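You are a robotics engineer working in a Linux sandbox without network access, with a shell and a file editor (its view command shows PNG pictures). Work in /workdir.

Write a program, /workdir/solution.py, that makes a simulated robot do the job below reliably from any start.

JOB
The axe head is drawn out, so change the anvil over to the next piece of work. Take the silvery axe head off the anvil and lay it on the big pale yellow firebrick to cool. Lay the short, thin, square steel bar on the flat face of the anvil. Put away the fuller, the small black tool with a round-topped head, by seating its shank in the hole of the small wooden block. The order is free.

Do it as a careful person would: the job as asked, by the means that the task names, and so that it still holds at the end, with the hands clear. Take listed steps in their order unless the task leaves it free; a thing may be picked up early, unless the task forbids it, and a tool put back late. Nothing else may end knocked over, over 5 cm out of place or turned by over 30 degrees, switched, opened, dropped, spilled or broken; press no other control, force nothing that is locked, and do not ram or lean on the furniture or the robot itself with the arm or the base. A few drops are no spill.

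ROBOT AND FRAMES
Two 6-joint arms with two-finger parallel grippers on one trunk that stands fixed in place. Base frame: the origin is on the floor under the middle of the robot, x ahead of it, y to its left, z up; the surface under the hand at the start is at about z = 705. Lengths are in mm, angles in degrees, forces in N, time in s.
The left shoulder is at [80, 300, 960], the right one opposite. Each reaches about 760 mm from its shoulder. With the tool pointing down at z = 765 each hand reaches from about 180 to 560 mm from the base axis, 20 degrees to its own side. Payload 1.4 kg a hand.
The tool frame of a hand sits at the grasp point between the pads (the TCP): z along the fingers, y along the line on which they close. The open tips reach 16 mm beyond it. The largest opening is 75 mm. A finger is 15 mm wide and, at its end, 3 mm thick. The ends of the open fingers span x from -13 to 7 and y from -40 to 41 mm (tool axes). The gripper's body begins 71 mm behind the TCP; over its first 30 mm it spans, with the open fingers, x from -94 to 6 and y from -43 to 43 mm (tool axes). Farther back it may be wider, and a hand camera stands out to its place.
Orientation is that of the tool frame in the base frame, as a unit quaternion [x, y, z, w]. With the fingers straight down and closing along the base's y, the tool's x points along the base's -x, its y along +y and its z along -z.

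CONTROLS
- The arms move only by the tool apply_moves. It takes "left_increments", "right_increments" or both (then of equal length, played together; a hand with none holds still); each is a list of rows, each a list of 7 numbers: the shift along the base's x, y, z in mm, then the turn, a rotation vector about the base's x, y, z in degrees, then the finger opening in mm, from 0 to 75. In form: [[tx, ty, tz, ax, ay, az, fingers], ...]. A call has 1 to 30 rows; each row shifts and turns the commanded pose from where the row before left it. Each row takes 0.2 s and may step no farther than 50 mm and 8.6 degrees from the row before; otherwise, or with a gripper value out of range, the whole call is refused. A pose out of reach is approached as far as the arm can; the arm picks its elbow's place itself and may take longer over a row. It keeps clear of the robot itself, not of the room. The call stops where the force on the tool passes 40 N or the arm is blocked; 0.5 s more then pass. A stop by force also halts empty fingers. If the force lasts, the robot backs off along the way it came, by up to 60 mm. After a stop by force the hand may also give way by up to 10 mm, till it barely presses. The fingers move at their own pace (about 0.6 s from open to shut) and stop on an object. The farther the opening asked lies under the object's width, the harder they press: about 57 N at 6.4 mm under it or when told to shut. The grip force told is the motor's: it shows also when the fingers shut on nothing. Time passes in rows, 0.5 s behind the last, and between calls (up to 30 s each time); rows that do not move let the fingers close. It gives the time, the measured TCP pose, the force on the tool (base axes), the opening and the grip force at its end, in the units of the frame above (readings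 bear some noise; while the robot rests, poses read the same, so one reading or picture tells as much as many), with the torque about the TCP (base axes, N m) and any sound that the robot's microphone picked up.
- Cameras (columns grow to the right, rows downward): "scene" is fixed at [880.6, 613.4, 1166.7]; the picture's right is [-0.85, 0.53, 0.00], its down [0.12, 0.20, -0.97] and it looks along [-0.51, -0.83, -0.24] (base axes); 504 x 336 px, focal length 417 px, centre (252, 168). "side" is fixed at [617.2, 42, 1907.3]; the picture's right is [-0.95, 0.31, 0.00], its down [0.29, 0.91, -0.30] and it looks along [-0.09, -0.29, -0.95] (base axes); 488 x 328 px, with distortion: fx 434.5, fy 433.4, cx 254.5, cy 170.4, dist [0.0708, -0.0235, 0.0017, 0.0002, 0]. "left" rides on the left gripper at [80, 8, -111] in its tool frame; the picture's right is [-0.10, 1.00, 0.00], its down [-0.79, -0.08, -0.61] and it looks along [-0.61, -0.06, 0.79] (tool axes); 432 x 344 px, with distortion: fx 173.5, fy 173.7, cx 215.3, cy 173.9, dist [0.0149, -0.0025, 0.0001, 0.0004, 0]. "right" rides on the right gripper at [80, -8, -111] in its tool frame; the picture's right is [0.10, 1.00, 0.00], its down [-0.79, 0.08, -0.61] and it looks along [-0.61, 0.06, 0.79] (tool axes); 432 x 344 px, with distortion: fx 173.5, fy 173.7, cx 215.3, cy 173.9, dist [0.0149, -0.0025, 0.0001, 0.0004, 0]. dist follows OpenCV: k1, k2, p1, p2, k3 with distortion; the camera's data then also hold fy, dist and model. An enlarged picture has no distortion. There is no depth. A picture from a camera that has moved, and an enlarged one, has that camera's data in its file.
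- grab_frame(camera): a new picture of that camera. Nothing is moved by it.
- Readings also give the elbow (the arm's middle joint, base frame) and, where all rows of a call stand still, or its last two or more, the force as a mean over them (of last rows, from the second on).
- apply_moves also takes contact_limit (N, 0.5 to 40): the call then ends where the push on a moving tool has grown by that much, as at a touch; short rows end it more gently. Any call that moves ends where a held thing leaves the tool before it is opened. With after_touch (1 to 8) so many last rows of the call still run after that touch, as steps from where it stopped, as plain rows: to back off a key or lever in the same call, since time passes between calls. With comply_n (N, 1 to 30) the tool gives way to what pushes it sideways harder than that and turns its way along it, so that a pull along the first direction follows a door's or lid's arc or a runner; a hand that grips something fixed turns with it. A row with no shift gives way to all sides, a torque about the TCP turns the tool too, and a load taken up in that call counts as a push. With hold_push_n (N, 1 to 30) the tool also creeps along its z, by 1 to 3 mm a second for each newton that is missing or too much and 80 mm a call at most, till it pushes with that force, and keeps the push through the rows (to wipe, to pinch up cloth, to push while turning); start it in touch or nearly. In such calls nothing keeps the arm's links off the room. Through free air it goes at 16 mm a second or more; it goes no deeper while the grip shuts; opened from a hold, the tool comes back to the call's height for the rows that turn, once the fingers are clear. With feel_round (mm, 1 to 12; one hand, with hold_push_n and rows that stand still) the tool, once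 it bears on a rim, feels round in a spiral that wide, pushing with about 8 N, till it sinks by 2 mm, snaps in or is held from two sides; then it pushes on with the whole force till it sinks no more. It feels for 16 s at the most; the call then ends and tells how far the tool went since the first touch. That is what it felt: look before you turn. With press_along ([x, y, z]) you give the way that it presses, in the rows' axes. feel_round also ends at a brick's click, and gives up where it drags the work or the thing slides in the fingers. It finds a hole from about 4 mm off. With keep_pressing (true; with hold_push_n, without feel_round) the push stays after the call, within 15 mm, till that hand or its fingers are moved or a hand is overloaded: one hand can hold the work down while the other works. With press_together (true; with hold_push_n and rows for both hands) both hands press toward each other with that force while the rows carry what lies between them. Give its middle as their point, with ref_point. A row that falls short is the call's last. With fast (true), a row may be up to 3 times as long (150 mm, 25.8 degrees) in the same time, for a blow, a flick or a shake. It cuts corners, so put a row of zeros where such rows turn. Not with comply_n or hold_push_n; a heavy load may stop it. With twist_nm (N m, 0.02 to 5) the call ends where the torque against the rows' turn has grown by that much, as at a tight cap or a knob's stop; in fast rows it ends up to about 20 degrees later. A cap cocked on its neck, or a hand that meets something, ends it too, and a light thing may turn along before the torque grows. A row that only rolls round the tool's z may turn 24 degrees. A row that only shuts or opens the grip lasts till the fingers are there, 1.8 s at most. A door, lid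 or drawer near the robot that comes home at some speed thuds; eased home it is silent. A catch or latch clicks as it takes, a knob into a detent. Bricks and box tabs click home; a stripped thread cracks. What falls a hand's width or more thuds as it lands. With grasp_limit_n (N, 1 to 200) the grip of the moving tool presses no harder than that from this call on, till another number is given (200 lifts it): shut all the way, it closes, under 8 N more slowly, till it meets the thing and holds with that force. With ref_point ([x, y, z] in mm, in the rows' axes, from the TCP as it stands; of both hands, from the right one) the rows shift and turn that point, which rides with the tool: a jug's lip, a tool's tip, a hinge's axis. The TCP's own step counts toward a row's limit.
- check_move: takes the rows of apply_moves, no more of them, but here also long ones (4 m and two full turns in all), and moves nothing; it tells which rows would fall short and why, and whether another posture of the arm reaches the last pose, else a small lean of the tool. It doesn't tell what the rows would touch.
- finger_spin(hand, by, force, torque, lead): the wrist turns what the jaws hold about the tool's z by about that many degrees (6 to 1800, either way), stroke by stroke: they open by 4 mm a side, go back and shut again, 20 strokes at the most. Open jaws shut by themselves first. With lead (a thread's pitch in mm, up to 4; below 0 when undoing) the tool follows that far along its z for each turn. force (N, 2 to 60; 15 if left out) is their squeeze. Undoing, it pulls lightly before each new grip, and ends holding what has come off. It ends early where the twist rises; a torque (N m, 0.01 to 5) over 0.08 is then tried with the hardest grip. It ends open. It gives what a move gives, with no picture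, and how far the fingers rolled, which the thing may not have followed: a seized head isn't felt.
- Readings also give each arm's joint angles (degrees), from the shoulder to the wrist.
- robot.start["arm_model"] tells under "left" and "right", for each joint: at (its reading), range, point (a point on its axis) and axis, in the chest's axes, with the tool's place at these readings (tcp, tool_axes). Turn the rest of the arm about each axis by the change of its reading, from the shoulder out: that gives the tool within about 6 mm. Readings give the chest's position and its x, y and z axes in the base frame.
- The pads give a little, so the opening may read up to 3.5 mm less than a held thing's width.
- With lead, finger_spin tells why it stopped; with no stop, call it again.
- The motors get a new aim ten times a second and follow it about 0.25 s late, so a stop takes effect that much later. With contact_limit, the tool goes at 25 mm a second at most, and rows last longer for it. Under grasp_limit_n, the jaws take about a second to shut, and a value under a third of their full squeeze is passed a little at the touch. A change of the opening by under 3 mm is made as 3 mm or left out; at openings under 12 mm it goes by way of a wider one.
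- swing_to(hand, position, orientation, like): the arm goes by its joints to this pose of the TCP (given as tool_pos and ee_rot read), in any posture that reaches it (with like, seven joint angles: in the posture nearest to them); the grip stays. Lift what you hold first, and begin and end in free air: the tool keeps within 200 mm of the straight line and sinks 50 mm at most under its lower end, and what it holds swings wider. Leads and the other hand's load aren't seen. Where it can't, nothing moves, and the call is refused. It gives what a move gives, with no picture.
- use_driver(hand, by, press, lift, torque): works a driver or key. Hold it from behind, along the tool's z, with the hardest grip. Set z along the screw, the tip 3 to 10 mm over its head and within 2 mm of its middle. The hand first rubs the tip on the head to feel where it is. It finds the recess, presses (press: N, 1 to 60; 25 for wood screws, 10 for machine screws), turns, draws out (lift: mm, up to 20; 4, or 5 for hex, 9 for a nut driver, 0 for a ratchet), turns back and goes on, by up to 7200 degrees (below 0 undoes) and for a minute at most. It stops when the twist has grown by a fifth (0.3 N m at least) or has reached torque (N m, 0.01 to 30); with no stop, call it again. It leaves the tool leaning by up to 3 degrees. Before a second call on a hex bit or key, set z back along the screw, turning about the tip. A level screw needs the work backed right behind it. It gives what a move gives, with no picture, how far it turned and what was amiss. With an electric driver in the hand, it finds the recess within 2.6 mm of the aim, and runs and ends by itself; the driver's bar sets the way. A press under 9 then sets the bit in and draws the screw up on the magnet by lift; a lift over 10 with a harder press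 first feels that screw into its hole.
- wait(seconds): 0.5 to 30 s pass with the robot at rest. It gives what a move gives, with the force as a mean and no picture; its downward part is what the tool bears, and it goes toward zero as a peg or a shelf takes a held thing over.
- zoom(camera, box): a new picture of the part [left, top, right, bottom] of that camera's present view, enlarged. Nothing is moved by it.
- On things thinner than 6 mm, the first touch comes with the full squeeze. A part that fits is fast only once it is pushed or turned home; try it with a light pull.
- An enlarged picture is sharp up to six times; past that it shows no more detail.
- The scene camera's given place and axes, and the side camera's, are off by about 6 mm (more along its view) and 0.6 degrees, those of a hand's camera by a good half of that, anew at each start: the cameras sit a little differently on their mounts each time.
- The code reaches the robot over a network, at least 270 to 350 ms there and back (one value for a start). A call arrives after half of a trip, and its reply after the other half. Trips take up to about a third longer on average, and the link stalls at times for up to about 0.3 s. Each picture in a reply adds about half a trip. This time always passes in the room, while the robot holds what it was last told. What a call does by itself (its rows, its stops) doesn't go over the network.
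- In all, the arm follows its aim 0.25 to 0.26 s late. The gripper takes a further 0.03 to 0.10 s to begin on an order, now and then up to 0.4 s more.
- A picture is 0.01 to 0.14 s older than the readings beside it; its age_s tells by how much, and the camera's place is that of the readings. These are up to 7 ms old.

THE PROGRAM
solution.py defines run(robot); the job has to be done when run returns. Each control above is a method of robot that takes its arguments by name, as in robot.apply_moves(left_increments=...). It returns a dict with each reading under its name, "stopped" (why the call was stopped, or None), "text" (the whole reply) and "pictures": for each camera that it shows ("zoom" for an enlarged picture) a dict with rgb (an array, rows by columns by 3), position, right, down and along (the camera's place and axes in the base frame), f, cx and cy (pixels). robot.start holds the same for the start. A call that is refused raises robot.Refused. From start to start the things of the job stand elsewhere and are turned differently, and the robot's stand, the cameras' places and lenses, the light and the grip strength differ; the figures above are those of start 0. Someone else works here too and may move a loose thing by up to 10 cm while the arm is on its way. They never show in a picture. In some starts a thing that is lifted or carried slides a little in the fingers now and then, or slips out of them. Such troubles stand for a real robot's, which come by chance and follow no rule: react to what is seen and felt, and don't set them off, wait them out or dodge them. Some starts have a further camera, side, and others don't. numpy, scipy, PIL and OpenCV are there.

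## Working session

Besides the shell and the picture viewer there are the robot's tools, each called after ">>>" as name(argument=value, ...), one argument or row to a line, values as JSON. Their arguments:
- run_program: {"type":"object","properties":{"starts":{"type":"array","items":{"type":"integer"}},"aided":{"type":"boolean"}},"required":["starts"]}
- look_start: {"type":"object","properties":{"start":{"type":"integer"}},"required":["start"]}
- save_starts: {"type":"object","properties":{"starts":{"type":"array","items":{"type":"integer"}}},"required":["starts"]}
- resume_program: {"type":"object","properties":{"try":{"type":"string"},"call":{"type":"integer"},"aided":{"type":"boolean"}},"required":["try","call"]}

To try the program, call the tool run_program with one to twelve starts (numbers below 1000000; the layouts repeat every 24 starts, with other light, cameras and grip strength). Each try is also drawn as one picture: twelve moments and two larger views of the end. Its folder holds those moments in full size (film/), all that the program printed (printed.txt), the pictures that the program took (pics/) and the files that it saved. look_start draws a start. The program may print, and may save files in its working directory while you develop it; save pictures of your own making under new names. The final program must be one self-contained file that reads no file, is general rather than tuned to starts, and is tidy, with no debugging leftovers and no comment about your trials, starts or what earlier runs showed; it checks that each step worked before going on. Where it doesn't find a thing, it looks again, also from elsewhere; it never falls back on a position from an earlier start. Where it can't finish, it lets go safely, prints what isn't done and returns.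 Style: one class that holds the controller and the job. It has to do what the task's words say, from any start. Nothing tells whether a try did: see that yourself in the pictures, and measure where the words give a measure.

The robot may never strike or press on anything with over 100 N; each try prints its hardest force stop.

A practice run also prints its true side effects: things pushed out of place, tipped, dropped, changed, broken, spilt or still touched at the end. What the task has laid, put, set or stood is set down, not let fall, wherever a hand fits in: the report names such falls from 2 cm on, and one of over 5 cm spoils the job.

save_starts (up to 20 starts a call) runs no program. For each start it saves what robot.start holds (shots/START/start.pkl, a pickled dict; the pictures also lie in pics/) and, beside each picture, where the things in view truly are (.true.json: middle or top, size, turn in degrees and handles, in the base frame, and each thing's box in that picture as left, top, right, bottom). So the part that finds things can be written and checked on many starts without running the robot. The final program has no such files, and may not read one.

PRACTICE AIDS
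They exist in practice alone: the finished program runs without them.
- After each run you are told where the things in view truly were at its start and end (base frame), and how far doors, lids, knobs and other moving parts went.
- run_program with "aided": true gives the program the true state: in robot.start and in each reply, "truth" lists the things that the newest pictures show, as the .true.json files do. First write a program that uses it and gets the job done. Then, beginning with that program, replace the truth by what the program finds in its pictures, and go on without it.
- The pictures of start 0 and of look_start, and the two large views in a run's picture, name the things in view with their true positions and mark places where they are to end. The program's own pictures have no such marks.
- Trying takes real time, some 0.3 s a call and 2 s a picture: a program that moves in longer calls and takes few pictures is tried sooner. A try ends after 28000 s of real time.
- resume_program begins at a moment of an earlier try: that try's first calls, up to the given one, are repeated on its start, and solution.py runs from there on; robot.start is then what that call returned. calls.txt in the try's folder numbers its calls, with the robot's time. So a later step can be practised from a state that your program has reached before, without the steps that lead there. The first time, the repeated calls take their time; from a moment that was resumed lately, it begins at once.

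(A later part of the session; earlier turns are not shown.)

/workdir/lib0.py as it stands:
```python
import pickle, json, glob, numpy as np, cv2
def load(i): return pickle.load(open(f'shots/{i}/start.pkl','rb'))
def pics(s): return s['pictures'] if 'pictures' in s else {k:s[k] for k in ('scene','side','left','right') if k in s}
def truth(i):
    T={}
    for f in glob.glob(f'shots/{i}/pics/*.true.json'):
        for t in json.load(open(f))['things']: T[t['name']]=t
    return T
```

>>> save_starts(
  starts=[100,257,1001,2002,3003,4444,5555,12345,23456,77777,100001,200002,300003,400004,500005,600006,700007,800008,900009,999999],
)

```text
shots/100: start.pkl, pics/000_scene.true.json, pics/000_right.true.json, pics/000_left.true.json, pics/000_side.true.json
shots/257: start.pkl, pics/000_scene.true.json, pics/000_right.true.json, pics/000_left.true.json, pics/000_side.true.json
shots/1001: start.pkl, pics/000_scene.true.json, pics/000_right.true.json, pics/000_left.true.json, pics/000_side.true.json
shots/2002: start.pkl, pics/000_scene.true.json, pics/000_right.true.json, pics/000_left.true.json, pics/000_side.true.json
shots/3003: start.pkl, pics/000_scene.true.json, pics/000_right.true.json, pics/000_left.true.json, pics/000_side.true.json
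shots/4444: start.pkl, pics/000_scene.true.json, pics/000_right.true.json, pics/000_left.true.json, pics/000_side.true.json
shots/5555: start.pkl, pics/000_scene.true.json, pics/000_right.true.json, pics/000_left.true.json, pics/000_side.true.json
shots/12345: start.pkl, pics/000_scene.true.json, pics/000_right.true.json, pics/000_left.true.json, pics/000_side.true.json
shots/23456: start.pkl, pics/000_scene.true.json, pics/000_right.true.json, pics/000_left.true.json, pics/000_side.true.json
shots/77777: start.pkl, pics/000_scene.true.json, pics/000_right.true.json, pics/000_left.true.json, pics/000_side.true.json
shots/100001: start.pkl, pics/000_scene.true.json, pics/000_right.true.json, pics/000_left.true.json, pics/000_side.true.json
shots/200002: start.pkl, pics/000_scene.true.json, pics/000_right.true.json, pics/000_left.true.json, pics/000_side.true.json
shots/300003: start.pkl, pics/000_scene.true.json, pics/000_right.true.json, pics/000_left.true.json, pics/000_side.true.json
shots/400004: start.pkl, pics/000_scene.true.json, pics/000_right.true.json, pics/000_left.true.json, pics/000_side.true.json
shots/500005: start.pkl, pics/000_scene.true.json, pics/000_right.true.json, pics/000_left.true.json, pics/000_side.true.json
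shots/600006: start.pkl, pics/000_scene.true.json, pics/000_right.true.json, pics/000_left.true.json, pics/000_side.true.json
shots/700007: start.pkl, pics/000_scene.true.json, pics/000_right.true.json, pics/000_left.true.json, pics/000_side.true.json
shots/800008: start.pkl, pics/000_scene.true.json, pics/000_right.true.json, pics/000_left.true.json, pics/000_side.true.json
shots/900009: start.pkl, pics/000_scene.true.json, pics/000_right.true.json, pics/000_left.true.json, pics/000_side.true.json
shots/999999: start.pkl, pics/000_scene.true.json, pics/000_right.true.json, pics/000_left.true.json, pics/000_side.true.json
```

```bash
cd /workdir; python3 -c "
from lib0 import *
import os
for i in sorted(int(x) for x in os.listdir('shots')):
    s=load(i);T=truth(i);P=pics(s)
    b=np.array(T['yellow firebrick']['centre'])
    print(i,i%24,len(P),b[:2],[((np.array(T[n].get('centre',T[n].get('top')))-b)[:2].astype(int).tolist(),T[n]['yaw']) for n in ['axe head forging','short square bar','anvil face','bottom fuller','hole in the wooden block'] if n in T])
" | awk '{print}' | cut -c1-200 | awk 'NR>20'
```

```text
20 20 4 [ 495. -212.] [([217, -194], -169.0), ([85, -311], -45.0), ([187, -189], -79.0), ([42, 226], -90.0), ([-35, -248], -135.0)]
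21 21 4 [ 495. -141.] [([217, -194], -169.0), ([85, -312], -45.0), ([187, -190], -79.0), ([42, 226], -90.0), ([-35, -248], -135.0)]
22 22 4 [ 495. -141.] [([217, -194], -169.0), ([85, -312], -45.0), ([187, -190], -79.0), ([42, 226], -90.0), ([-35, -248], -135.0)]
23 23 4 [ 495. -141.] [([217, -194], -169.0), ([85, -312], -45.0), ([187, -190], -79.0), ([42, 226], -90.0), ([-35, -248], -135.0)]
24 0 4 [ 495. -212.] [([217, -194], -169.0), ([85, -311], -45.0), ([187, -189], -79.0), ([42, 226], -90.0), ([-35, -248], -135.0)]
25 1 4 [ 495. -141.] [([217, -194], -169.0), ([85, -312], -45.0), ([187, -190], -79.0), ([42, 226], -90.0), ([-35, -248], -135.0)]
26 2 4 [ 495. -212.] [([217, -194], -169.0), ([85, -311], -45.0), ([187, -189], -79.0), ([42, 226], -90.0), ([-35, -248], -135.0)]
27 3 4 [ 495. -141.] [([217, -194], -169.0), ([85, -312], -45.0), ([187, -190], -79.0), ([42, 226], -90.0), ([-35, -248], -135.0)]
28 4 4 [ 495. -212.] [([217, -194], -169.0), ([85, -311], -45.0), ([187, -189], -79.0), ([42, 226], -90.0), ([-35, -248], -135.0)]
29 5 4 [ 530. -177.] [([218, -193], -169.0), ([85, -311], -45.0), ([187, -189], -79.0), ([43, 226], -90.0), ([-35, -247], -135.0)]
30 6 4 [ 495. -141.] [([217, -194], -169.0), ([85, -312], -45.0), ([187, -190], -79.0), ([42, 226], -90.0), ([-35, -248], -135.0)]
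31 7 4 [ 495. -212.] [([217, -194], -169.0), ([85, -311], -45.0), ([187, -189], -79.0), ([42, 226], -90.0), ([-35, -248], -135.0)]
32 8 4 [ 495. -141.] [([217, -194], -169.0), ([85, -312], -45.0), ([187, -190], -79.0), ([42, 226], -90.0), ([-35, -248], -135.0)]
33 9 4 [ 495. -141.] [([217, -194], -169.0), ([85, -312], -45.0), ([187, -190], -79.0), ([42, 226], -90.0), ([-35, -248], -135.0)]
34 10 4 [ 495. -141.] [([217, -194], -169.0), ([85, -312], -45.0), ([187, -190], -79.0), ([42, 226], -90.0), ([-35, -248], -135.0)]
35 11 4 [ 495. -212.] [([217, -194], -169.0), ([85, -311], -45.0), ([187, -189], -79.0), ([42, 226], -90.0), ([-35, -248], -135.0)]
36 12 4 [ 495. -212.] [([217, -194], -169.0), ([85, -311], -45.0), ([187, -189], -79.0), ([42, 226], -90.0), ([-35, -248], -135.0)]
37 13 4 [ 495. -141.] [([217, -194], -169.0), ([85, -312], -45.0), ([187, -190], -79.0), ([42, 226], -90.0), ([-35, -248], -135.0)]
38 14 4 [ 530. -177.] [([218, -193], -169.0), ([85, -311], -45.0), ([187, -189], -79.0), ([43, 226], -90.0), ([-35, -247], -135.0)]
39 15 4 [ 495. -141.] [([217, -194], -169.0), ([85, -312], -45.0), ([187, -190], -79.0), ([42, 226], -90.0), ([-35, -248], -135.0)]
100 4 4 [ 495. -212.] [([217, -194], -169.0), ([85, -311], -45.0), ([187, -189], -79.0), ([42, 226], -90.0), ([-35, -248], -135.0)]
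257 17 4 [ 495. -141.] [([217, -194], -169.0), ([85, -312], -45.0), ([187, -190], -79.0), ([42, 226], -90.0), ([-35, -248], -135.0)]
1001 17 4 [ 495. -141.] [([217, -194], -169.0), ([85, -312], -45.0), ([187, -190], -79.0), ([42, 226], -90.0), ([-35, -248], -135.0)]
2002 10 4 [ 495. -141.] [([217, -194], -169.0), ([85, -312], -45.0), ([187, -190], -79.0), ([42, 226], -90.0), ([-35, -248], -135.0)]
3003 3 4 [ 495. -141.] [([217, -194], -169.0), ([85, -312], -45.0), ([187, -190], -79.0), ([42, 226], -90.0), ([-35, -248], -135.0)]
4444 4 4 [ 495. -212.] [([217, -194], -169.0), ([85, -311], -45.0), ([187, -189], -79.0), ([42, 226], -90.0), ([-35, -248], -135.0)]
5555 11 4 [ 495. -212.] [([217, -194], -169.0), ([85, -311], -45.0), ([187, -189], -79.0), ([42, 226], -90.0), ([-35, -248], -135.0)]
12345 9 4 [ 495. -141.] [([217, -194], -169.0), ([85, -312], -45.0), ([187, -190], -79.0), ([42, 226], -90.0), ([-35, -248], -135.0)]
23456 8 4 [ 495. -141.] [([217, -194], -169.0), ([85, -312], -45.0), ([187, -190], -79.0), ([42, 226], -90.0), ([-35, -248], -135.0)]
77777 17 4 [ 495. -141.] [([217, -194], -169.0), ([85, -312], -45.0), ([187, -190], -79.0), ([42, 226], -90.0), ([-35, -248], -135.0)]
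100001 17 4 [ 495. -141.] [([217, -194], -169.0), ([85, -312], -45.0), ([187, -190], -79.0), ([42, 226], -90.0), ([-35, -248], -135.0)]
200002 10 4 [ 495. -141.] [([217, -194], -169.0), ([85, -312], -45.0), ([187, -190], -79.0), ([42, 226], -90.0), ([-35, -248], -135.0)]
300003 3 4 [ 495. -141.] [([217, -194], -169.0), ([85, -312], -45.0), ([187, -190], -79.0), ([42, 226], -90.0), ([-35, -248], -135.0)]
400004 20 4 [ 495. -212.] [([217, -194], -169.0), ([85, -311], -45.0), ([187, -189], -79.0), ([42, 226], -90.0), ([-35, -248], -135.0)]
500005 13 4 [ 495. -141.] [([217, -194], -169.0), ([85, -312], -45.0), ([187, -190], -79.0), ([42, 226], -90.0), ([-35, -248], -135.0)]
600006 6 4 [ 495. -141.] [([217, -194], -169.0), ([85, -312], -45.0), ([187, -190], -79.0), ([42, 226], -90.0), ([-35, -248], -135.0)]
700007 23 4 [ 495. -141.] [([217, -194], -169.0), ([85, -312], -45.0), ([187, -190], -79.0), ([42, 226], -90.0), ([-35, -248], -135.0)]
800008 16 4 [ 495. -141.] [([217, -194], -169.0), ([85, -312], -45.0), ([187, -190], -79.0), ([42, 226], -90.0), ([-35, -248], -135.0)]
900009 9 4 [ 495. -141.] [([217, -194], -169.0), ([85, -312], -45.0), ([187, -190], -79.0), ([42, 226], -90.0), ([-35, -248], -135.0)]
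999999 15 4 [ 495. -141.] [([217, -194], -169.0), ([85, -312], -45.0), ([187, -190], -79.0), ([42, 226], -90.0), ([-35, -248], -135.0)]
```

```bash
cd /workdir; cat > solution.py <<'E'
import numpy as np, pickle, time
def run(robot):
    s=robot.start
    print(s.keys())
    print(s.get('truth'))
    def show(r):
        print({k:(v if k not in('pictures','text','truth') else (list(v) if k=='pictures' else '..')) for k,v in r.items()})
    r=robot.apply_moves(right_increments=[[0,0,20,0,0,0,75]]*3); show(r); print(r['text'])
    for box in ([115,50,225,215],[235,90,275,140],[262,265,295,300],[120,105,200,165]):
        r=robot.zoom(camera='side',box=box); show(r); print({k:(v.shape if k=='rgb' else v) for k,v in r['pictures']['zoom'].items()})
    for box in ([220,275,280,330],[155,200,215,245],[45,155,165,205],[40,150,180,290]):
        r=robot.zoom(camera='scene',box=box); print({k:(v.shape if k=='rgb' else v) for k,v in r['pictures']['zoom'].items()})
    r=robot.zoom(camera='right',box=[0,0,432,344]); print({k:(v.shape if k=='rgb' else v) for k,v in r['pictures']['zoom'].items()})
    r=robot.zoom(camera='right',box=[110,60,326,232]); print({k:(v.shape if k=='rgb' else v) for k,v in r['pictures']['zoom'].items()})
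    r=robot.grab_frame(camera='right'); show(r)
    r=robot.check_move(right_increments=[[500,200,0,0,0,0,75]]); show(r); print(r['text'])
    r=robot.wait(seconds=0.5); show(r)
    print([a for a in dir(robot) if not a.startswith('_')])
E
```

```text
(no output)
```

>>> run_program(
  starts=[0],
  aided=true,
)

```text
start 0: the program ran to its end; ended at 8 s after 14 calls; force stops 0; side effects: none; picture: runs/004_start0/film.png
truly, at the start (base frame, mm): axe head forging middle [712.0, -406.0, 926.0], turned -169.0 degrees; yellow firebrick middle [495.0, -212.0, 737.0], turned -135.0 degrees; short square bar middle [580.0, -523.0, 711.0], turned -45.0 degrees; anvil face top [682.0, -401.0, 920.0], turned -79.0 degrees; bottom fuller middle [537.0, 14.0, 740.0], turned -90.0 degrees; hole in the wooden block top [460.0, -460.0, 714.0], turned -135.0 degrees; forge door middle [166.0, -732.0, 887.0], turned to 0.0 degrees (shut 0.0, open 100.0); cross-pein hammer middle [665.0, 326.0, 721.0], turned -135.0 degrees; lid middle [385.0, -541.0, 781.0], turned -135.0 degrees; borax tub middle [385.0, -541.0, 744.0], turned -135.0 degrees; beeswax tin middle [-99.0, -495.0, 716.0], turned -135.0 degrees; ball-pein hammer middle [154.0, -186.0, 717.0], turned -135.0 degrees; oil tin lid middle [477.0, -668.0, 910.0], turned -135.0 degrees; quench oil tin middle [477.0, -668.0, 800.0], turned -135.0 degrees; wax brush middle [-172.0, -557.0, 711.0], turned -50.0 degrees
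truly, at the end (base frame, mm): axe head forging middle [712.0, -406.0, 926.0], turned -169.0 degrees; yellow firebrick middle [495.0, -212.0, 737.0], turned -135.0 degrees; short square bar middle [580.0, -523.0, 711.0], turned -45.0 degrees; anvil face top [682.0, -401.0, 920.0], turned -79.0 degrees; bottom fuller middle [537.0, 14.0, 740.0], turned -90.0 degrees; hole in the wooden block top [460.0, -460.0, 714.0], turned -135.0 degrees; forge door middle [166.0, -732.0, 887.0], turned to 0.0 degrees (shut 0.0, open 100.0); cross-pein hammer middle [665.0, 326.0, 721.0], turned -135.0 degrees; lid middle [385.0, -541.0, 781.0], turned -135.0 degrees; borax tub middle [385.0, -541.0, 744.0], turned -135.0 degrees; beeswax tin middle [-99.0, -495.0, 716.0], turned -135.0 degrees; oil tin lid middle [477.0, -668.0, 910.0], turned -135.0 degrees; ball-pein hammer middle [154.0, -186.0, 717.0], turned -135.0 degrees; quench oil tin middle [477.0, -668.0, 800.0], turned -135.0 degrees; wax brush middle [-172.0, -557.0, 711.0], turned -50.0 degrees
truly, parts that move: forge door turns from 0 (shut) to 100 (open) degrees: 0 at the start, 0 to 0 on the way, 0 at the end
 'cy': -238.9, 'age_s': 0.105, 'rgb': (336, 504, 3)}
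{'position': array([ 880.6,  613.4, 1166.7]), 'right': array([-0.8501,  0.5266,  0.    ]), 'down': array([ 0.1247,  0.2013, -0.9715]), 'along': array([-0.5117, -0.8259, -0.2369]), 'f': 1751.3, 'cx': 869.4, 'cy': 117.6, 'age_s': 0.077, 'rgb': (336, 504, 3)}
{'position': array([ 880.6,  613.4, 1166.7]), 'right': array([-0.8501,  0.5266,  0.    ]), 'down': array([ 0.1247,  0.2013, -0.9715]), 'along': array([-0.5117, -0.8259, -0.2369]), 'f': 1000.7, 'cx': 592.8, 'cy': 43.2, 'age_s': 0.106, 'rgb': (336, 504, 3)}
{'position': array([  80. , -546.4, 1055.2]), 'right': array([-0.0932,  0.9955,  0.0179]), 'down': array([0.7993, 0.064 , 0.5974]), 'along': array([ 0.5936,  0.0699, -0.8017]), 'f': 175.3, 'cx': 215.5, 'cy': 173.3, 'age_s': 0.042, 'rgb': (343, 432, 3)}
{'position': array([  80. , -546.4, 1055.2]), 'right': array([-0.0931,  0.9955,  0.0178]), 'down': array([0.7993, 0.0641, 0.5975]), 'along': array([ 0.5936,  0.0699, -0.8017]), 'f': 348.0, 'cx': 210.8, 'cy': 226.8, 'age_s': 0.034, 'rgb': (343, 432, 3)}
{'stopped': None, 'text': '..', 'taken': '', 'truth': '..', 'pictures': ['right']}
{'stopped': None, 'text': '..', 'right hand would fall short': 'row 1 (row 1: joint 4 at its end (1 is at the shoulder); short by 209.0 mm and 0.0 degrees; no clear posture reaches the last pose from here)', 'truth': '..', 'pictures': []}
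right hand would fall short: row 1 (row 1: joint 4 at its end (1 is at the shoulder); short by 209.0 mm and 0.0 degrees; no clear posture reaches the last pose from here)
{'stopped': None, 'text': '..', 'time_s': 8.1, 'left_tool_pos': [397.5, 299.5, 885.9], 'left_ee_rot': [0.006, 1.0, 0.003, 0.001], 'left_contact_force': [0.4, 0.1, 0.1], 'left_mean force': [-0.45, -0.35, -0.28], 'left_wrist_torque': [-0.01, 0.01, 0.0], 'left_finger_gap': 75.0, 'left_gripper_force': 0.0, 'left_joint angles': [0.3, 26.7, 0.0, 93.1, 60.2, 90.4, -0.4], 'left_elbow': [199.0, 299.0, 1196.1], 'right_tool_pos': [158.3, -537.3, 942.3], 'right_ee_rot': [0.003, 1.0, 0.007, -0.01], 'right_contact_force': [0.4, -0.3, -1.5], 'right_mean force': [0.41, -0.02, -1.65], 'right_wrist_torque': [0.02, 0.0, -0.02], 'right_finger_gap': 75.0, 'right_gripper_force': 0.0, 'right_joint angles': [-58.7, 3.0, 0.0, 110.4, 68.0, 90.6, -58.5], 'right_elbow': [77.8, -329.0, 1223.8], 'chest position': [-0.1, -0.0, 960.1], 'chest axes': [[1.0, 0.0, 0.0], [0.0, 1.0, 0.0], [0.0, 0.0, 1.0]], 'truth': '..', 'pictures': []}
['Refused', 'start']
```

```bash
cd /workdir; ls -R runs/004_start0 | head -70; cat runs/004_start0/calls.txt; cut -c1-900 runs/004_start0/printed.txt | head -30
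```

```text
runs/004_start0:
calls.txt
film
film.png
pics
printed.txt
solution.py

runs/004_start0/film:
00_0s.png
01_0s.png
02_0s.png
03_5s.png
04_5s.png
05_5s.png
06_5s.png
07_5s.png
08_5s.png
09_8s.png
10_8s.png
11_8s.png

runs/004_start0/pics:
000_left.json
000_left.png
000_right.json
000_right.png
000_scene.json
000_scene.png
000_side.json
000_side.png
002_zoom.json
002_zoom.png
003_zoom.json
003_zoom.png
004_zoom.json
004_zoom.png
005_zoom.json
005_zoom.png
006_zoom.json
006_zoom.png
007_zoom.json
007_zoom.png
008_zoom.json
008_zoom.png
009_zoom.json
009_zoom.png
010_zoom.json
010_zoom.png
012_zoom.json
012_zoom.png
013_right.json
013_right.png
1 1.3 s apply_moves
2 1.7 s zoom
3 2.1 s zoom
4 2.6 s zoom
5 3.0 s zoom
6 3.5 s zoom
7 4.0 s zoom
8 4.4 s zoom
9 4.9 s zoom
10 5.3 s zoom
11 5.8 s zoom
12 6.3 s grab_frame
13 6.7 s check_move
14 8.1 s wait
dict_keys(['stopped', 'text', 'time_s', 'left_tool_pos', 'left_ee_rot', 'left_contact_force', 'left_wrist_torque', 'left_finger_gap', 'left_gripper_force', 'left_joint angles', 'left_elbow', 'right_tool_pos', 'right_ee_rot', 'right_contact_force', 'right_wrist_torque', 'right_finger_gap', 'right_gripper_force', 'right_joint angles', 'right_elbow', 'chest position', 'chest axes', 'truth', 'pictures', 'arm_model'])
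[{'name': 'axe head forging', 'centre': [712.0, -406.0, 926.0], 'size': [164.0, 63.0, 32.0], 'yaw': -169.0, 'tilt': 0, 'foot_top_z': [910.0, 943.0]}, {'name': 'yellow firebrick', 'centre': [495.0, -212.0, 737.0], 'size': [230.0, 114.0, 64.0], 'yaw': -135.0, 'tilt': 0, 'foot_top_z': [705.0, 769.0]}, {'name': 'short square bar', 'centre': [580.0, -523.0, 711.0], 'size': [170.0, 12.0, 12.0], 'yaw': -45.0, 'tilt': 0, 'foot_top_z': [705.0, 717.0]}, {'name': 'anvil face', 'top': [682.0, -401.0, 920.0], 'size': [166.0, 66.0], 'yaw': -79.0}, {'name': 'bottom fuller', 'centre': [537.0, 14.0, 740.0], 'size': [40.0, 44.0, 70.0], 'yaw': -90.0, 'tilt': 0, 'foot_top_z': [705.0, 775.0]}, {'name': 'hole in the wooden block', 'top': [460.0, -460.0, 714.0], 'size': [21.0, 21.0], 'yaw': -135.0}, {'name': 'forge door', 'centre': [166.0, -732.0, 887.0], 'handles': [[65.0, -772.0, 890.0]], 'moves': 'turns', '
{'stopped': None, 'text': '..', 'time_s': 1.3, 'left_tool_pos': [397.5, 299.5, 885.9], 'left_ee_rot': [0.006, 1.0, 0.003, 0.001], 'left_contact_force': [0.2, 0.2, -0.3], 'left_wrist_torque': [0.0, -0.01, -0.01], 'left_finger_gap': 75.0, 'left_gripper_force': 0.0, 'left_joint angles': [0.3, 26.7, 0.0, 93.1, 60.2, 90.4, -0.4], 'left_elbow': [199.0, 299.0, 1196.1], 'right_tool_pos': [158.1, -537.0, 942.0], 'right_ee_rot': [0.002, 1.0, 0.008, -0.01], 'right_contact_force': [1.1, 1.2, -2.5], 'right_wrist_torque': [-0.05, 0.0, -0.05], 'right_finger_gap': 75.0, 'right_gripper_force': 0.1, 'right_joint angles': [-58.7, 3.0, 0.0, 110.5, 68.0, 90.6, -58.5], 'right_elbow': [77.8, -329.0, 1223.8], "right joints allow a turn about the tool's z of": [190.0, -60.0], 'chest position': [-0.1, -0.0, 960.1], 'chest axes': [[1.0, 0.0, 0.0], [0.0, 1.0, 0.0], [0.0, 0.0, 1.0]], 'truth': '..', 'pictures': []}
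time_s: 1.3
left_tool_pos: [397.5, 299.5, 885.9]
left_ee_rot: [0.006, 1.0, 0.003, 0.001]
left_contact_force: [0.2, 0.2, -0.3]
left_wrist_torque: [0.0, -0.01, -0.01]
left_finger_gap: 75.0
left_gripper_force: 0.0
left_joint angles: [0.3, 26.7, 0.0, 93.1, 60.2, 90.4, -0.4]
left_elbow: [199.0, 299.0, 1196.1]
right_tool_pos: [158.1, -537.0, 942.0]
right_ee_rot: [0.002, 1.0, 0.008, -0.01]
right_contact_force: [1.1, 1.2, -2.5]
right_wrist_torque: [-0.05, 0.0, -0.05]
right_finger_gap: 75.0
right_gripper_force: 0.1
right_joint angles: [-58.7, 3.0, 0.0, 110.5, 68.0, 90.6, -58.5]
right_elbow: [77.8, -329.0, 1223.8]
right joints allow a turn about the tool's z of: [190.0, -60.0]
chest position: [-0.1, -0.0, 960.1]
chest axes: [[1.0, 0.0, 0.0], [0.0, 1.0, 0.0], [0.0, 0.0, 1.0]]
{'stopped': None, 'text': '..', '1.99 times; it has an f, cx and cy of its own': '', 'truth': '..', 'pictures': ['zoom']}
{'position': array([ 617.2,   42. , 1907.3]), 'right': array([-0.9515,  0.3076,  0.    ]), 'down': array([ 0.2935,  0.9077, -0.3   ]), 'along': array([-0.0923, -0.2855, -0.9539]), 'f': 863.1, 'cx': 410.6, 'cy': 238.7, 'age_s': 0.064, 'rgb': (327, 488, 3)}
{'stopped': None, 'text': '..', '6.55 times; it has an f, cx and cy of its own': '', 'truth': '..', 'pictures': ['zoom']}
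{'position': array([ 617.2,   42. , 1907.3]), 'right': array([-0.9515,  0.3076,  0.    ]), 'down': array([ 0.2935,  0.9077, -0.3   ]), 'along': array([-0.0923, -0.2855, -0.9539]), 'f': 2844.5, 'cx': 240.6, 'cy': 526.7, 'age_s': 0.103, 'rgb': (327, 488, 3)}
{'stopped': None, 'text': '..', '9.48 times; it has an f, cx and cy of its own': '', 'truth': '..', 'pictures': ['zoom']}
{'position': array([ 617.2,   42. , 1907.3]), 'right': array([-0.9515,  0.3076,  0.    ]), 'down': array([ 0.2935,  0.9077, -0.3   ]), 'along': array([-0.0923, -0.2855, -0.9539]), 'f': 4118.8, 'cx': 17.6, 'cy': -894.5, 'age_s': 0.105, 'rgb': (327, 488, 3)}
{'stopped': None, 'text': '..', '5.46 times; it has an f, cx and cy of its own': '', 'truth': '..', 'pictures': ['zoom']}
```

```bash
cd /workdir; cat > mont.py <<'E'
import sys, cv2, numpy as np
def montage(ims, cols, out=None, size=None, labels=None):
    ims=[cv2.imread(i) if isinstance(i,str) else i for i in ims]
    ims=[cv2.cvtColor(i,cv2.COLOR_GRAY2BGR) if i.ndim==2 else i for i in ims]
    if size: ims=[cv2.resize(i,size,interpolation=cv2.INTER_AREA if i.shape[1]>size[0] else cv2.INTER_CUBIC) for i in ims]
    h=max(i.shape[0] for i in ims); w=max(i.shape[1] for i in ims)
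    rows=(len(ims)+cols-1)//cols
    M=np.zeros((rows*h,cols*w,3),np.uint8)
    for k,i in enumerate(ims):
        r,c=divmod(k,cols); M[r*h:r*h+i.shape[0],c*w:c*w+i.shape[1]]=i
        if labels: cv2.putText(M,str(labels[k]),(c*w+4,r*h+16),0,0.5,(0,255,255),1)
    if out: cv2.imwrite(out,M)
    return M
if __name__=='__main__':
    import os
    montage(sys.argv[3:],int(sys.argv[2]),sys.argv[1],labels=[os.path.basename(f)[:-4] for f in sys.argv[3:]])
E
python3 mont.py pics/a.png 3 runs/004_start0/pics/0{02,03,04,05,06,07,08,09,12}_zoom.png
```

```text
(no output)
```

View /workdir/pics/a.png

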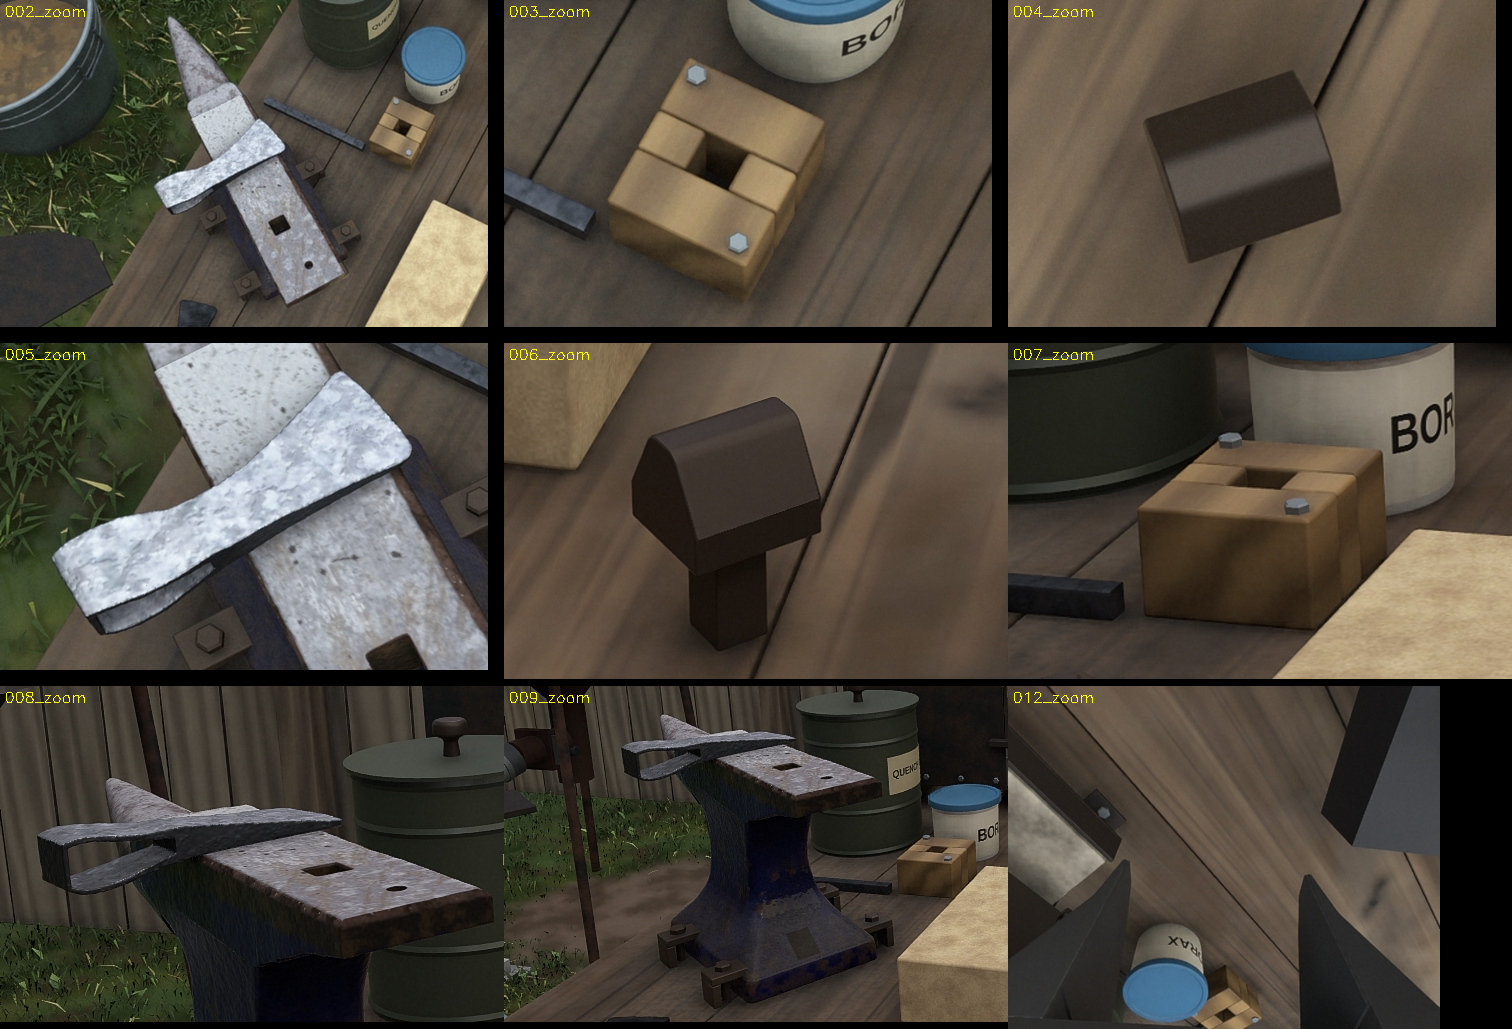

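```bash
cd /workdir; cat > kin.py <<'E'
import numpy as np
from scipy.spatial.transform import Rotation as Rot
def rot(v): return Rot.from_rotvec(np.asarray(v,float),degrees=True).as_matrix()
def rv(R): return Rot.from_matrix(R).as_rotvec(degrees=True)
DOWN=np.diag([-1.,1,-1])
def tool(head,pitch,roll=0):
    "heading of the lean, lean from vertical, roll about tool z"
    return rot([0,0,head])@rot([0,-pitch,0])@DOWN@rot([0,0,roll])
class Arm:
    J=[0,1,3,4,5,6]
    def __init__(s,start,hand):
        m=start['arm_model'][hand]; c=np.array(start['chest position'])
        s.at=np.array(m['at'])[s.J]; s.rng=np.array(m['range'])[s.J]
        s.pt=np.array(m['point'])[s.J]+c; s.ax=np.array(m['axis'])[s.J]; s.ax/=np.linalg.norm(s.ax,axis=1)[:,None]
        s.p=np.array(m['tcp'])+c; s.R=Rot.from_matrix(np.array(m['tool_axes']).T).as_matrix()
    def fk(s,q,full=False):
        R=np.eye(3); t=np.zeros(3); P=[];A=[]
        for i in range(6):
            P.append(R@s.pt[i]+t); A.append(R@s.ax[i])
            Ri=rot(s.ax[i]*(q[i]-s.at[i]))
            t=t+R@(s.pt[i]-Ri@s.pt[i]); R=R@Ri
        if full: return R@s.p+t,R@s.R,np.array(P),np.array(A)
        return R@s.p+t,R@s.R
    def ik(s,p,R,q=None):
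        q=np.array(s.at if q is None else q,float)
        for it in range(60):
            p0,R0,P,A=s.fk(q,True)
            e=np.r_[p-p0,np.radians(rv(R@R0.T))*200]
            if np.linalg.norm(e)<0.05: break
            J=np.vstack([np.cross(A,p0-P).T,A.T*200])
            d=np.degrees(np.linalg.solve(J.T@J+25*np.eye(6),J.T@e)); d*=min(1,20/np.abs(d).max())
            q=np.clip(q+d,s.rng[:,0],s.rng[:,1])
        return q,np.linalg.norm(e)
E
python3 -c "
from lib0 import *; from kin import *
np.set_printoptions(precision=1,suppress=True,linewidth=150)
s=load(1); a=Arm(s,'right'); print(a.at,a.pt,a.ax)
for p in ([700,-405,930],[740,-370,930],[717,-366,928],[717,-366,960]):
  for pitch in (30,40,45,50,55,60,70):
    for head in (11,-10):
      q,e=a.ik(np.array(p),tool(head,pitch)); print(p,pitch,head,q,round(e,1))
print()
for p in ([537,85,760],[573,49,760],[573,49,860],[460,-460,790],[495,-424,830],[615,-488,715],[580,-523,715],[580,-523,800]):
  for pitch in (0,10,20,30):
    h=np.degrees(np.arctan2(p[1]+300,p[0]-60))
    q,e=a.ik(np.array(p),tool(h,pitch)); print(p,pitch,round(h),q,round(e,1))
"

```

```text
[-0.3 26.7 93.2 59.4 89.7 -0.3] [[  59.9 -300.   919.3]
 [  79.9 -300.1  960.2]
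 [ 198.4 -300.6 1196.1]
 [ 440.7 -301.7 1126. ]
 [ 481.1 -301.9 1052.5]
 [ 442.1 -301.5 1016.7]] [[ 0.  0.  1.]
 [ 0.  1.  0.]
 [ 0.  1.  0.]
 [ 0.  1.  0.]
 [-1.  0. -0.]
 [ 0.  0. -1.]]
[700, -405, 930] 30 11 [-10.8  70.3  13.2  62.1  79.5 -18.3] 52.9
[700, -405, 930] 30 -10 [-9.3 70.2 13.2 60.9 90.4  0.6] 49.6
[700, -405, 930] 40 11 [-11.8  70.8  13.1  56.   75.7 -17.4] 26.0
[700, -405, 930] 40 -10 [-9.2 72.9  8.5 58.1 90.5  0.6] 24.5
[700, -405, 930] 45 11 [-12.3  76.6   2.   58.5  73.8 -16.9] 11.6
[700, -405, 930] 45 -10 [-9.2 68.5 18.4 47.9 90.6  0.6] 2.3
[700, -405, 930] 50 11 [-12.9  61.7  34.   36.8  72.  -15.9] 0.0
[700, -405, 930] 50 -10 [-9.2 56.9 43.8 29.3 90.6  0.5] 0.0
[700, -405, 930] 55 11 [-13.4  54.6  50.7  22.3  70.3 -14.6] 0.0
[700, -405, 930] 55 -10 [-9.2 51.2 57.5 16.3 90.7  0.5] 0.0
[700, -405, 930] 60 11 [-13.8  50.6  61.6  10.3  68.7 -13. ] 0.0
[700, -405, 930] 60 -10 [-9.2 47.7 67.4  4.9 90.7  0.4] 0.0
[700, -405, 930] 70 11 [-14.7  46.8  76.6 -11.4  65.9  -9.4] 0.0
[700, -405, 930] 70 -10 [ -9.1  44.3  81.7 -16.   90.8   0.3] 0.0
[740, -370, 930] 30 11 [ -7.   71.6  13.2  57.4  81.3 -14.8] 75.0
[740, -370, 930] 30 -10 [-5.6 71.6 13.2 56.6 92.2  3.6] 72.9
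[740, -370, 930] 40 11 [ -7.8  72.2  13.1  51.1  78.3 -13.9] 48.1
[740, -370, 930] 40 -10 [-5.4 72.3 12.6 51.7 92.9  3.4] 48.1
[740, -370, 930] 45 11 [ -8.2  72.9  12.4  49.1  76.7 -13.5] 37.6
[740, -370, 930] 45 -10 [-5.3 73.  12.2 48.3 93.3  3.3] 34.0
[740, -370, 930] 50 11 [ -8.7  75.5   8.3  47.4  75.1 -12.8] 23.7
[740, -370, 930] 50 -10 [-5.2 77.2  4.7 47.8 93.7  3.1] 17.0
[740, -370, 930] 55 11 [ -9.1  71.8  17.9  36.9  73.7 -11.8] 4.0
[740, -370, 930] 55 -10 [-5.1 67.5 26.4 31.1 94.   2.8] 0.0
[740, -370, 930] 60 11 [ -9.4  61.9  40.6  19.1  72.4 -10.6] 0.0
[740, -370, 930] 60 -10 [-5.  58.9 46.8 14.4 94.3  2.5] 0.0
[740, -370, 930] 70 11 [-10.1  54.7  62.2  -5.6  70.2  -7.5] 0.0
[740, -370, 930] 70 -10 [-4.8 52.7 66.3 -8.9 94.9  1.8] 0.0
[717, -366, 928] 30 11 [ -6.9  70.9  13.2  60.1  81.3 -15. ] 59.1
[717, -366, 928] 30 -10 [-5.4 70.9 13.2 59.3 92.2  3.8] 57.0
[717, -366, 928] 40 11 [ -7.7  71.4  13.2  53.6  78.2 -14.1] 31.2
[717, -366, 928] 40 -10 [-5.2 71.4 13.1 53.  93.   3.6] 28.6
[717, -366, 928] 45 11 [ -8.2  75.3   5.9  55.   76.6 -13.8] 19.8
[717, -366, 928] 45 -10 [-5.1 76.9  2.6 55.3 93.5  3.5] 13.8
[717, -366, 928] 50 11 [ -8.6  69.4  19.5  42.8  75.1 -12.9] 0.0
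[717, -366, 928] 50 -10 [-5.  63.1 32.3 34.7 93.8  3.2] 0.0
[717, -366, 928] 55 11 [ -9.   57.8  45.2  23.6  73.7 -11.8] 0.0
[717, -366, 928] 55 -10 [-4.9 55.4 50.3 19.5 94.2  2.9] 0.0
[717, -366, 928] 60 11 [ -9.4  53.2  57.5  11.   72.4 -10.5] 0.0
[717, -366, 928] 60 -10 [-4.8 51.2 61.5  7.4 94.5  2.6] 0.0
[717, -366, 928] 70 11 [-10.2  48.9  73.6 -11.1  70.2  -7.5] 0.0
[717, -366, 928] 70 -10 [ -4.6  47.2  76.9 -14.   95.1   1.9] 0.0
[717, -366, 960] 30 11 [ -6.9  67.9  13.2  62.   81.3 -14.8] 66.9
[717, -366, 960] 30 -10 [-5.4 67.9 13.2 61.3 92.2  3.8] 64.9
[717, -366, 960] 40 11 [ -7.7  68.4  13.2  55.6  78.2 -13.9] 38.9
[717, -366, 960] 40 -10 [-5.2 68.4 12.9 55.8 93.   3.6] 37.9
[717, -366, 960] 45 11 [ -8.2  69.1  12.3  53.8  76.6 -13.6] 28.3
[717, -366, 960] 45 -10 [-5.1 70.5  9.1 54.9 93.5  3.4] 25.7
[717, -366, 960] 50 11 [ -8.6  74.7   2.   54.7  75.1 -12.8] 10.6
[717, -366, 960] 50 -10 [-5.  67.  17.6 45.4 93.8  3.2] 4.5
[717, -366, 960] 55 11 [ -9.   59.2  35.4  32.1  73.7 -11.8] 0.0
[717, -366, 960] 55 -10 [-4.9 55.8 42.2 27.1 94.2  2.9] 0.0
[717, -366, 960] 60 11 [ -9.4  52.5  51.4  17.7  72.4 -10.5] 0.0
[717, -366, 960] 60 -10 [-4.8 50.2 56.  13.9 94.5  2.6] 0.0
[717, -366, 960] 70 11 [-10.2  46.6  70.   -5.3  70.2  -7.5] 0.0
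[717, -366, 960] 70 -10 [-4.6 44.8 73.6 -8.3 95.1  1.9] 0.0

[537, 85, 760] 0 39 [38.9 80.6 25.1 71.6 90.   0.1] 112.9
[537, 85, 760] 10 39 [38.9 78.4 28.7 60.5 90.   0. ] 71.8
[537, 85, 760] 20 39 [38.9 76.8 32.6 47.6 90.  -0. ] 29.5
[537, 85, 760] 30 39 [38.9 79.4 28.6 42.  90.  -0. ] 0.0
[573, 49, 760] 0 34 [34.2 82.2 22.  73.  90.   0.1] 120.7
[573, 49, 760] 10 34 [34.2 80.7 24.2 63.2 90.   0. ] 81.3
[573, 49, 760] 20 34 [34.2 78.8 28.3 51.5 90.  -0. ] 40.9
[573, 49, 760] 30 34 [34.2 89.2  8.7 51.9 90.  -0. ] 3.1
[573, 49, 860] 0 34 [34.2 73.3 22.  78.1 90.   0.2] 120.6
[573, 49, 860] 10 34 [34.2 72.3 22.  73.4 90.   0. ] 96.3
[573, 49, 860] 20 34 [34.2 71.4 23.  64.3 90.  -0. ] 57.4
[573, 49, 860] 30 34 [34.2 69.4 27.2 52.8 90.  -0. ] 17.5
[460, -460, 790] 0 -22 [-21.8  55.   67.6  57.4  90.    0. ] 0.0
[460, -460, 790] 10 -22 [-21.8  45.   85.2  39.8  90.    0. ] 0.0
[460, -460, 790] 20 -22 [-21.8  37.3 100.   22.7  90.    0. ] 0.0
[460, -460, 790] 30 -22 [-21.8  31.6 113.1   5.4  90.    0. ] 0.0
[495, -424, 830] 0 -16 [-15.9  58.7  51.2  70.1  90.    0. ] 0.0
[495, -424, 830] 10 -16 [-15.9  46.4  73.   50.6  90.    0. ] 0.0
[495, -424, 830] 20 -16 [-15.9  37.3  89.7  33.   90.    0. ] 0.0
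[495, -424, 830] 30 -16 [-15.9  30.3 104.   15.7  90.    0. ] 0.0
[615, -488, 715] 0 -19 [-18.7  86.3  22.   69.6  90.   -0. ] 87.9
[615, -488, 715] 10 -19 [-18.7  86.1  22.   60.8  90.    0. ] 49.1
[615, -488, 715] 20 -19 [-18.7  86.1  22.7  51.   90.    0. ] 10.4
[615, -488, 715] 30 -19 [-18.7  72.   54.3  23.7  90.    0. ] 0.0
[580, -523, 715] 0 -23 [-23.2  86.3  22.   70.   90.    0. ] 69.5
[580, -523, 715] 10 -23 [-23.2  85.8  22.6  60.9  90.    0. ] 30.6
[580, -523, 715] 20 -23 [-23.2  78.8  37.6  43.6  90.    0. ] 0.0
[580, -523, 715] 30 -23 [-23.2  66.5  65.7  17.8  90.    0. ] 0.0
[580, -523, 800] 0 -23 [-23.2  81.7  13.2  78.1  90.    0. ] 59.7
[580, -523, 800] 10 -23 [-23.2  77.2  22.   70.   90.    0. ] 36.7
[580, -523, 800] 20 -23 [-23.2  73.3  29.3  57.3  90.    0. ] 0.0
[580, -523, 800] 30 -23 [-23.2  57.4  63.1  29.5  90.    0. ] 0.0
```

```bash
cd /workdir; cat > harness.py <<'E'
import pickle, time
class H:
    def __init__(s,robot):
        s.r=robot; s.last=robot.start; s.arm={h:Arm(robot.start,h) for h in('left','right')}
        s.cmd={h:s.pose(h) for h in s.arm}; s.gap={h:75 for h in s.arm}; s.log=[]
        s.truth={t['name']:t for t in robot.start.get('truth',[])}
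    def pose(s,h='right'): return np.array(s.last[h+'_tool_pos']),Rot.from_quat(s.last[h+'_ee_rot']).as_matrix()
    def q(s,h='right'): return np.array(s.last[h+'_joint angles'])[Arm.J]
    def go(s,p,R,gap=None,h='right',step=35,still=1,rel='meas',**kw):
        p0,R0=s.pose(h) if rel=='meas' else s.cmd[h]
        if gap is not None: s.gap[h]=gap
        d=np.array(p,float)-p0; w=rv(R@R0.T)
        n=max(1,int(np.ceil(max(np.linalg.norm(d)/step,np.linalg.norm(w)/7))))
        rows=[list(d/n)+list(w/n)+[s.gap[h]]]*n+[[0]*6+[s.gap[h]]]*still
        while rows:
            s.last=s.r.apply_moves(**{h+'_increments':[[float(x) for x in r] for r in rows[:30]]},**kw); rows=rows[30:]
            if s.last['stopped']: break
        s.cmd[h]=(np.array(p,float),R)
        pm,Rm=s.pose(h)
        print('go',np.round(p,1),'err',np.round(pm-p,1),np.round(rv(Rm@R.T),1),'q',s.q(h),'F',s.last[h+'_contact_force'],'gap',s.last[h+'_finger_gap'],s.last[h+'_gripper_force'],'t',s.last['time_s'],s.last['stopped'] or '')
        return s.last
    def shot(s,cam='right',box=None,tag=''):
        r=s.r.grab_frame(camera=cam) if box is None else s.r.zoom(camera=cam,box=[int(b) for b in box])
        p=dict(list(r['pictures'].values())[0]); p['cam']=cam; p['tag']=tag; p['box']=box
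        p['read']={k:v for k,v in s.last.items() if k not in('pictures','text','arm_model')}
        for t in r.get('truth',[]): s.truth[t['name']]=t
        p['truth']=dict(s.truth)
        s.log.append(p); return p
    def save(s): pickle.dump({'start':s.r.start,'log':s.log},open('log.pkl','wb'))
E
python3 -c "
from lib0 import *; from kin import *
np.set_printoptions(precision=1,suppress=True,linewidth=150)
s=load(1); a=Arm(s,'right')
for pitch in (-20,-10,0,10,20,30,40):
  out=[]
  for r in (150,200,250,300,350,400,450,500,550):
    zs=[z for z in range(800,1400,20) if a.ik(np.array([60+r,-300,z]),tool(0,pitch))[1]<0.5]
    out.append((r,max(zs) if zs else 0))
  print(pitch,out)
"

```

```text
-20 [(150, 960), (200, 960), (250, 940), (300, 920), (350, 880), (400, 0), (450, 0), (500, 0), (550, 0)]
-10 [(150, 1000), (200, 1000), (250, 980), (300, 960), (350, 940), (400, 880), (450, 0), (500, 0), (550, 0)]
0 [(150, 1020), (200, 1020), (250, 1020), (300, 1020), (350, 1000), (400, 960), (450, 900), (500, 0), (550, 0)]
10 [(150, 1040), (200, 1060), (250, 1060), (300, 1060), (350, 1040), (400, 1020), (450, 980), (500, 900), (550, 0)]
20 [(150, 1080), (200, 1100), (250, 1100), (300, 1100), (350, 1100), (400, 1080), (450, 1040), (500, 980), (550, 880)]
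30 [(150, 1120), (200, 1140), (250, 1140), (300, 1160), (350, 1140), (400, 1120), (450, 1100), (500, 1040), (550, 980)]
40 [(150, 1160), (200, 1180), (250, 1200), (300, 1200), (350, 1200), (400, 1180), (450, 1160), (500, 1100), (550, 1060)]
```

```bash
cd /workdir; cat > exp1.py <<'E'
def run(robot):
    h=H(robot); T=h.truth
    def polar(a,r,z): return np.array([60+r*np.cos(np.radians(a)),-300+r*np.sin(np.radians(a)),z])
    def view(p,R,tag,zoom=True):
        h.go(p,R); h.shot(tag=tag)
        if zoom: h.shot(box=[108,0,324,172],tag=tag+'z')
    p,R=h.pose(); h.go(p+[0,0,90],R)
    for a in (-40,-15,10,35): view(polar(a,350,1070),tool(a,20),f's20_{a}')
    for a in (30,0,-30): view(polar(a,330,1000),tool(a,0),f's0_{a}',False)
    for a in (-25,-5,20): view(polar(a,480,1100),tool(a,38),f's40_{a}')
    for roll in (-60,60): view(polar(-5,400,1040),tool(-5,20,roll),f'roll{roll}',False)
    ax=np.array(T['axe head forging']['centre'])
    view(ax+[-130,-15,120],tool(11,45),'axe1')
    view(ax+[-70,-15,75],tool(11,58),'axe2')
    h.shot('scene',tag='sc'); h.shot('side',tag='sd')
    h.go(polar(0,380,1000),tool(0,30))
    f=np.array(T['bottom fuller']['centre'])
    view(f+[-110,-50,130],tool(20,25),'ful1')
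    view(f+[-50,0,80],tool(0,42),'ful2')
    h.go(polar(0,380,950),tool(0,25))
    b=np.array(T['hole in the wooden block']['top'])
    view(b+[-50,50,190],tool(-45,10),'blk1')
    view(b+[-30,30,120],tool(-45,40),'blk2')
    b=np.array(T['short square bar']['centre'])
    view(b+[-50,50,120],tool(-45,28),'bar1')
    h.go(polar(-10,350,950),tool(-10,20))
    for k in range(3):
        h.last=robot.apply_moves(right_increments=[[0,0,0,0,0,0,75]]*2); print(h.pose()[0],h.q())
    for g in (50,25,0):
        h.last=robot.apply_moves(right_increments=[[0,0,0,0,0,0,g]]*4); h.shot(box=[144,110,288,225],tag=f'gap{g}'); print(h.pose()[0],h.last['right_finger_gap'],h.last['right_gripper_force'])
    h.save()
E
cat kin.py harness.py exp1.py > solution.py
```

```text
(no output)
```

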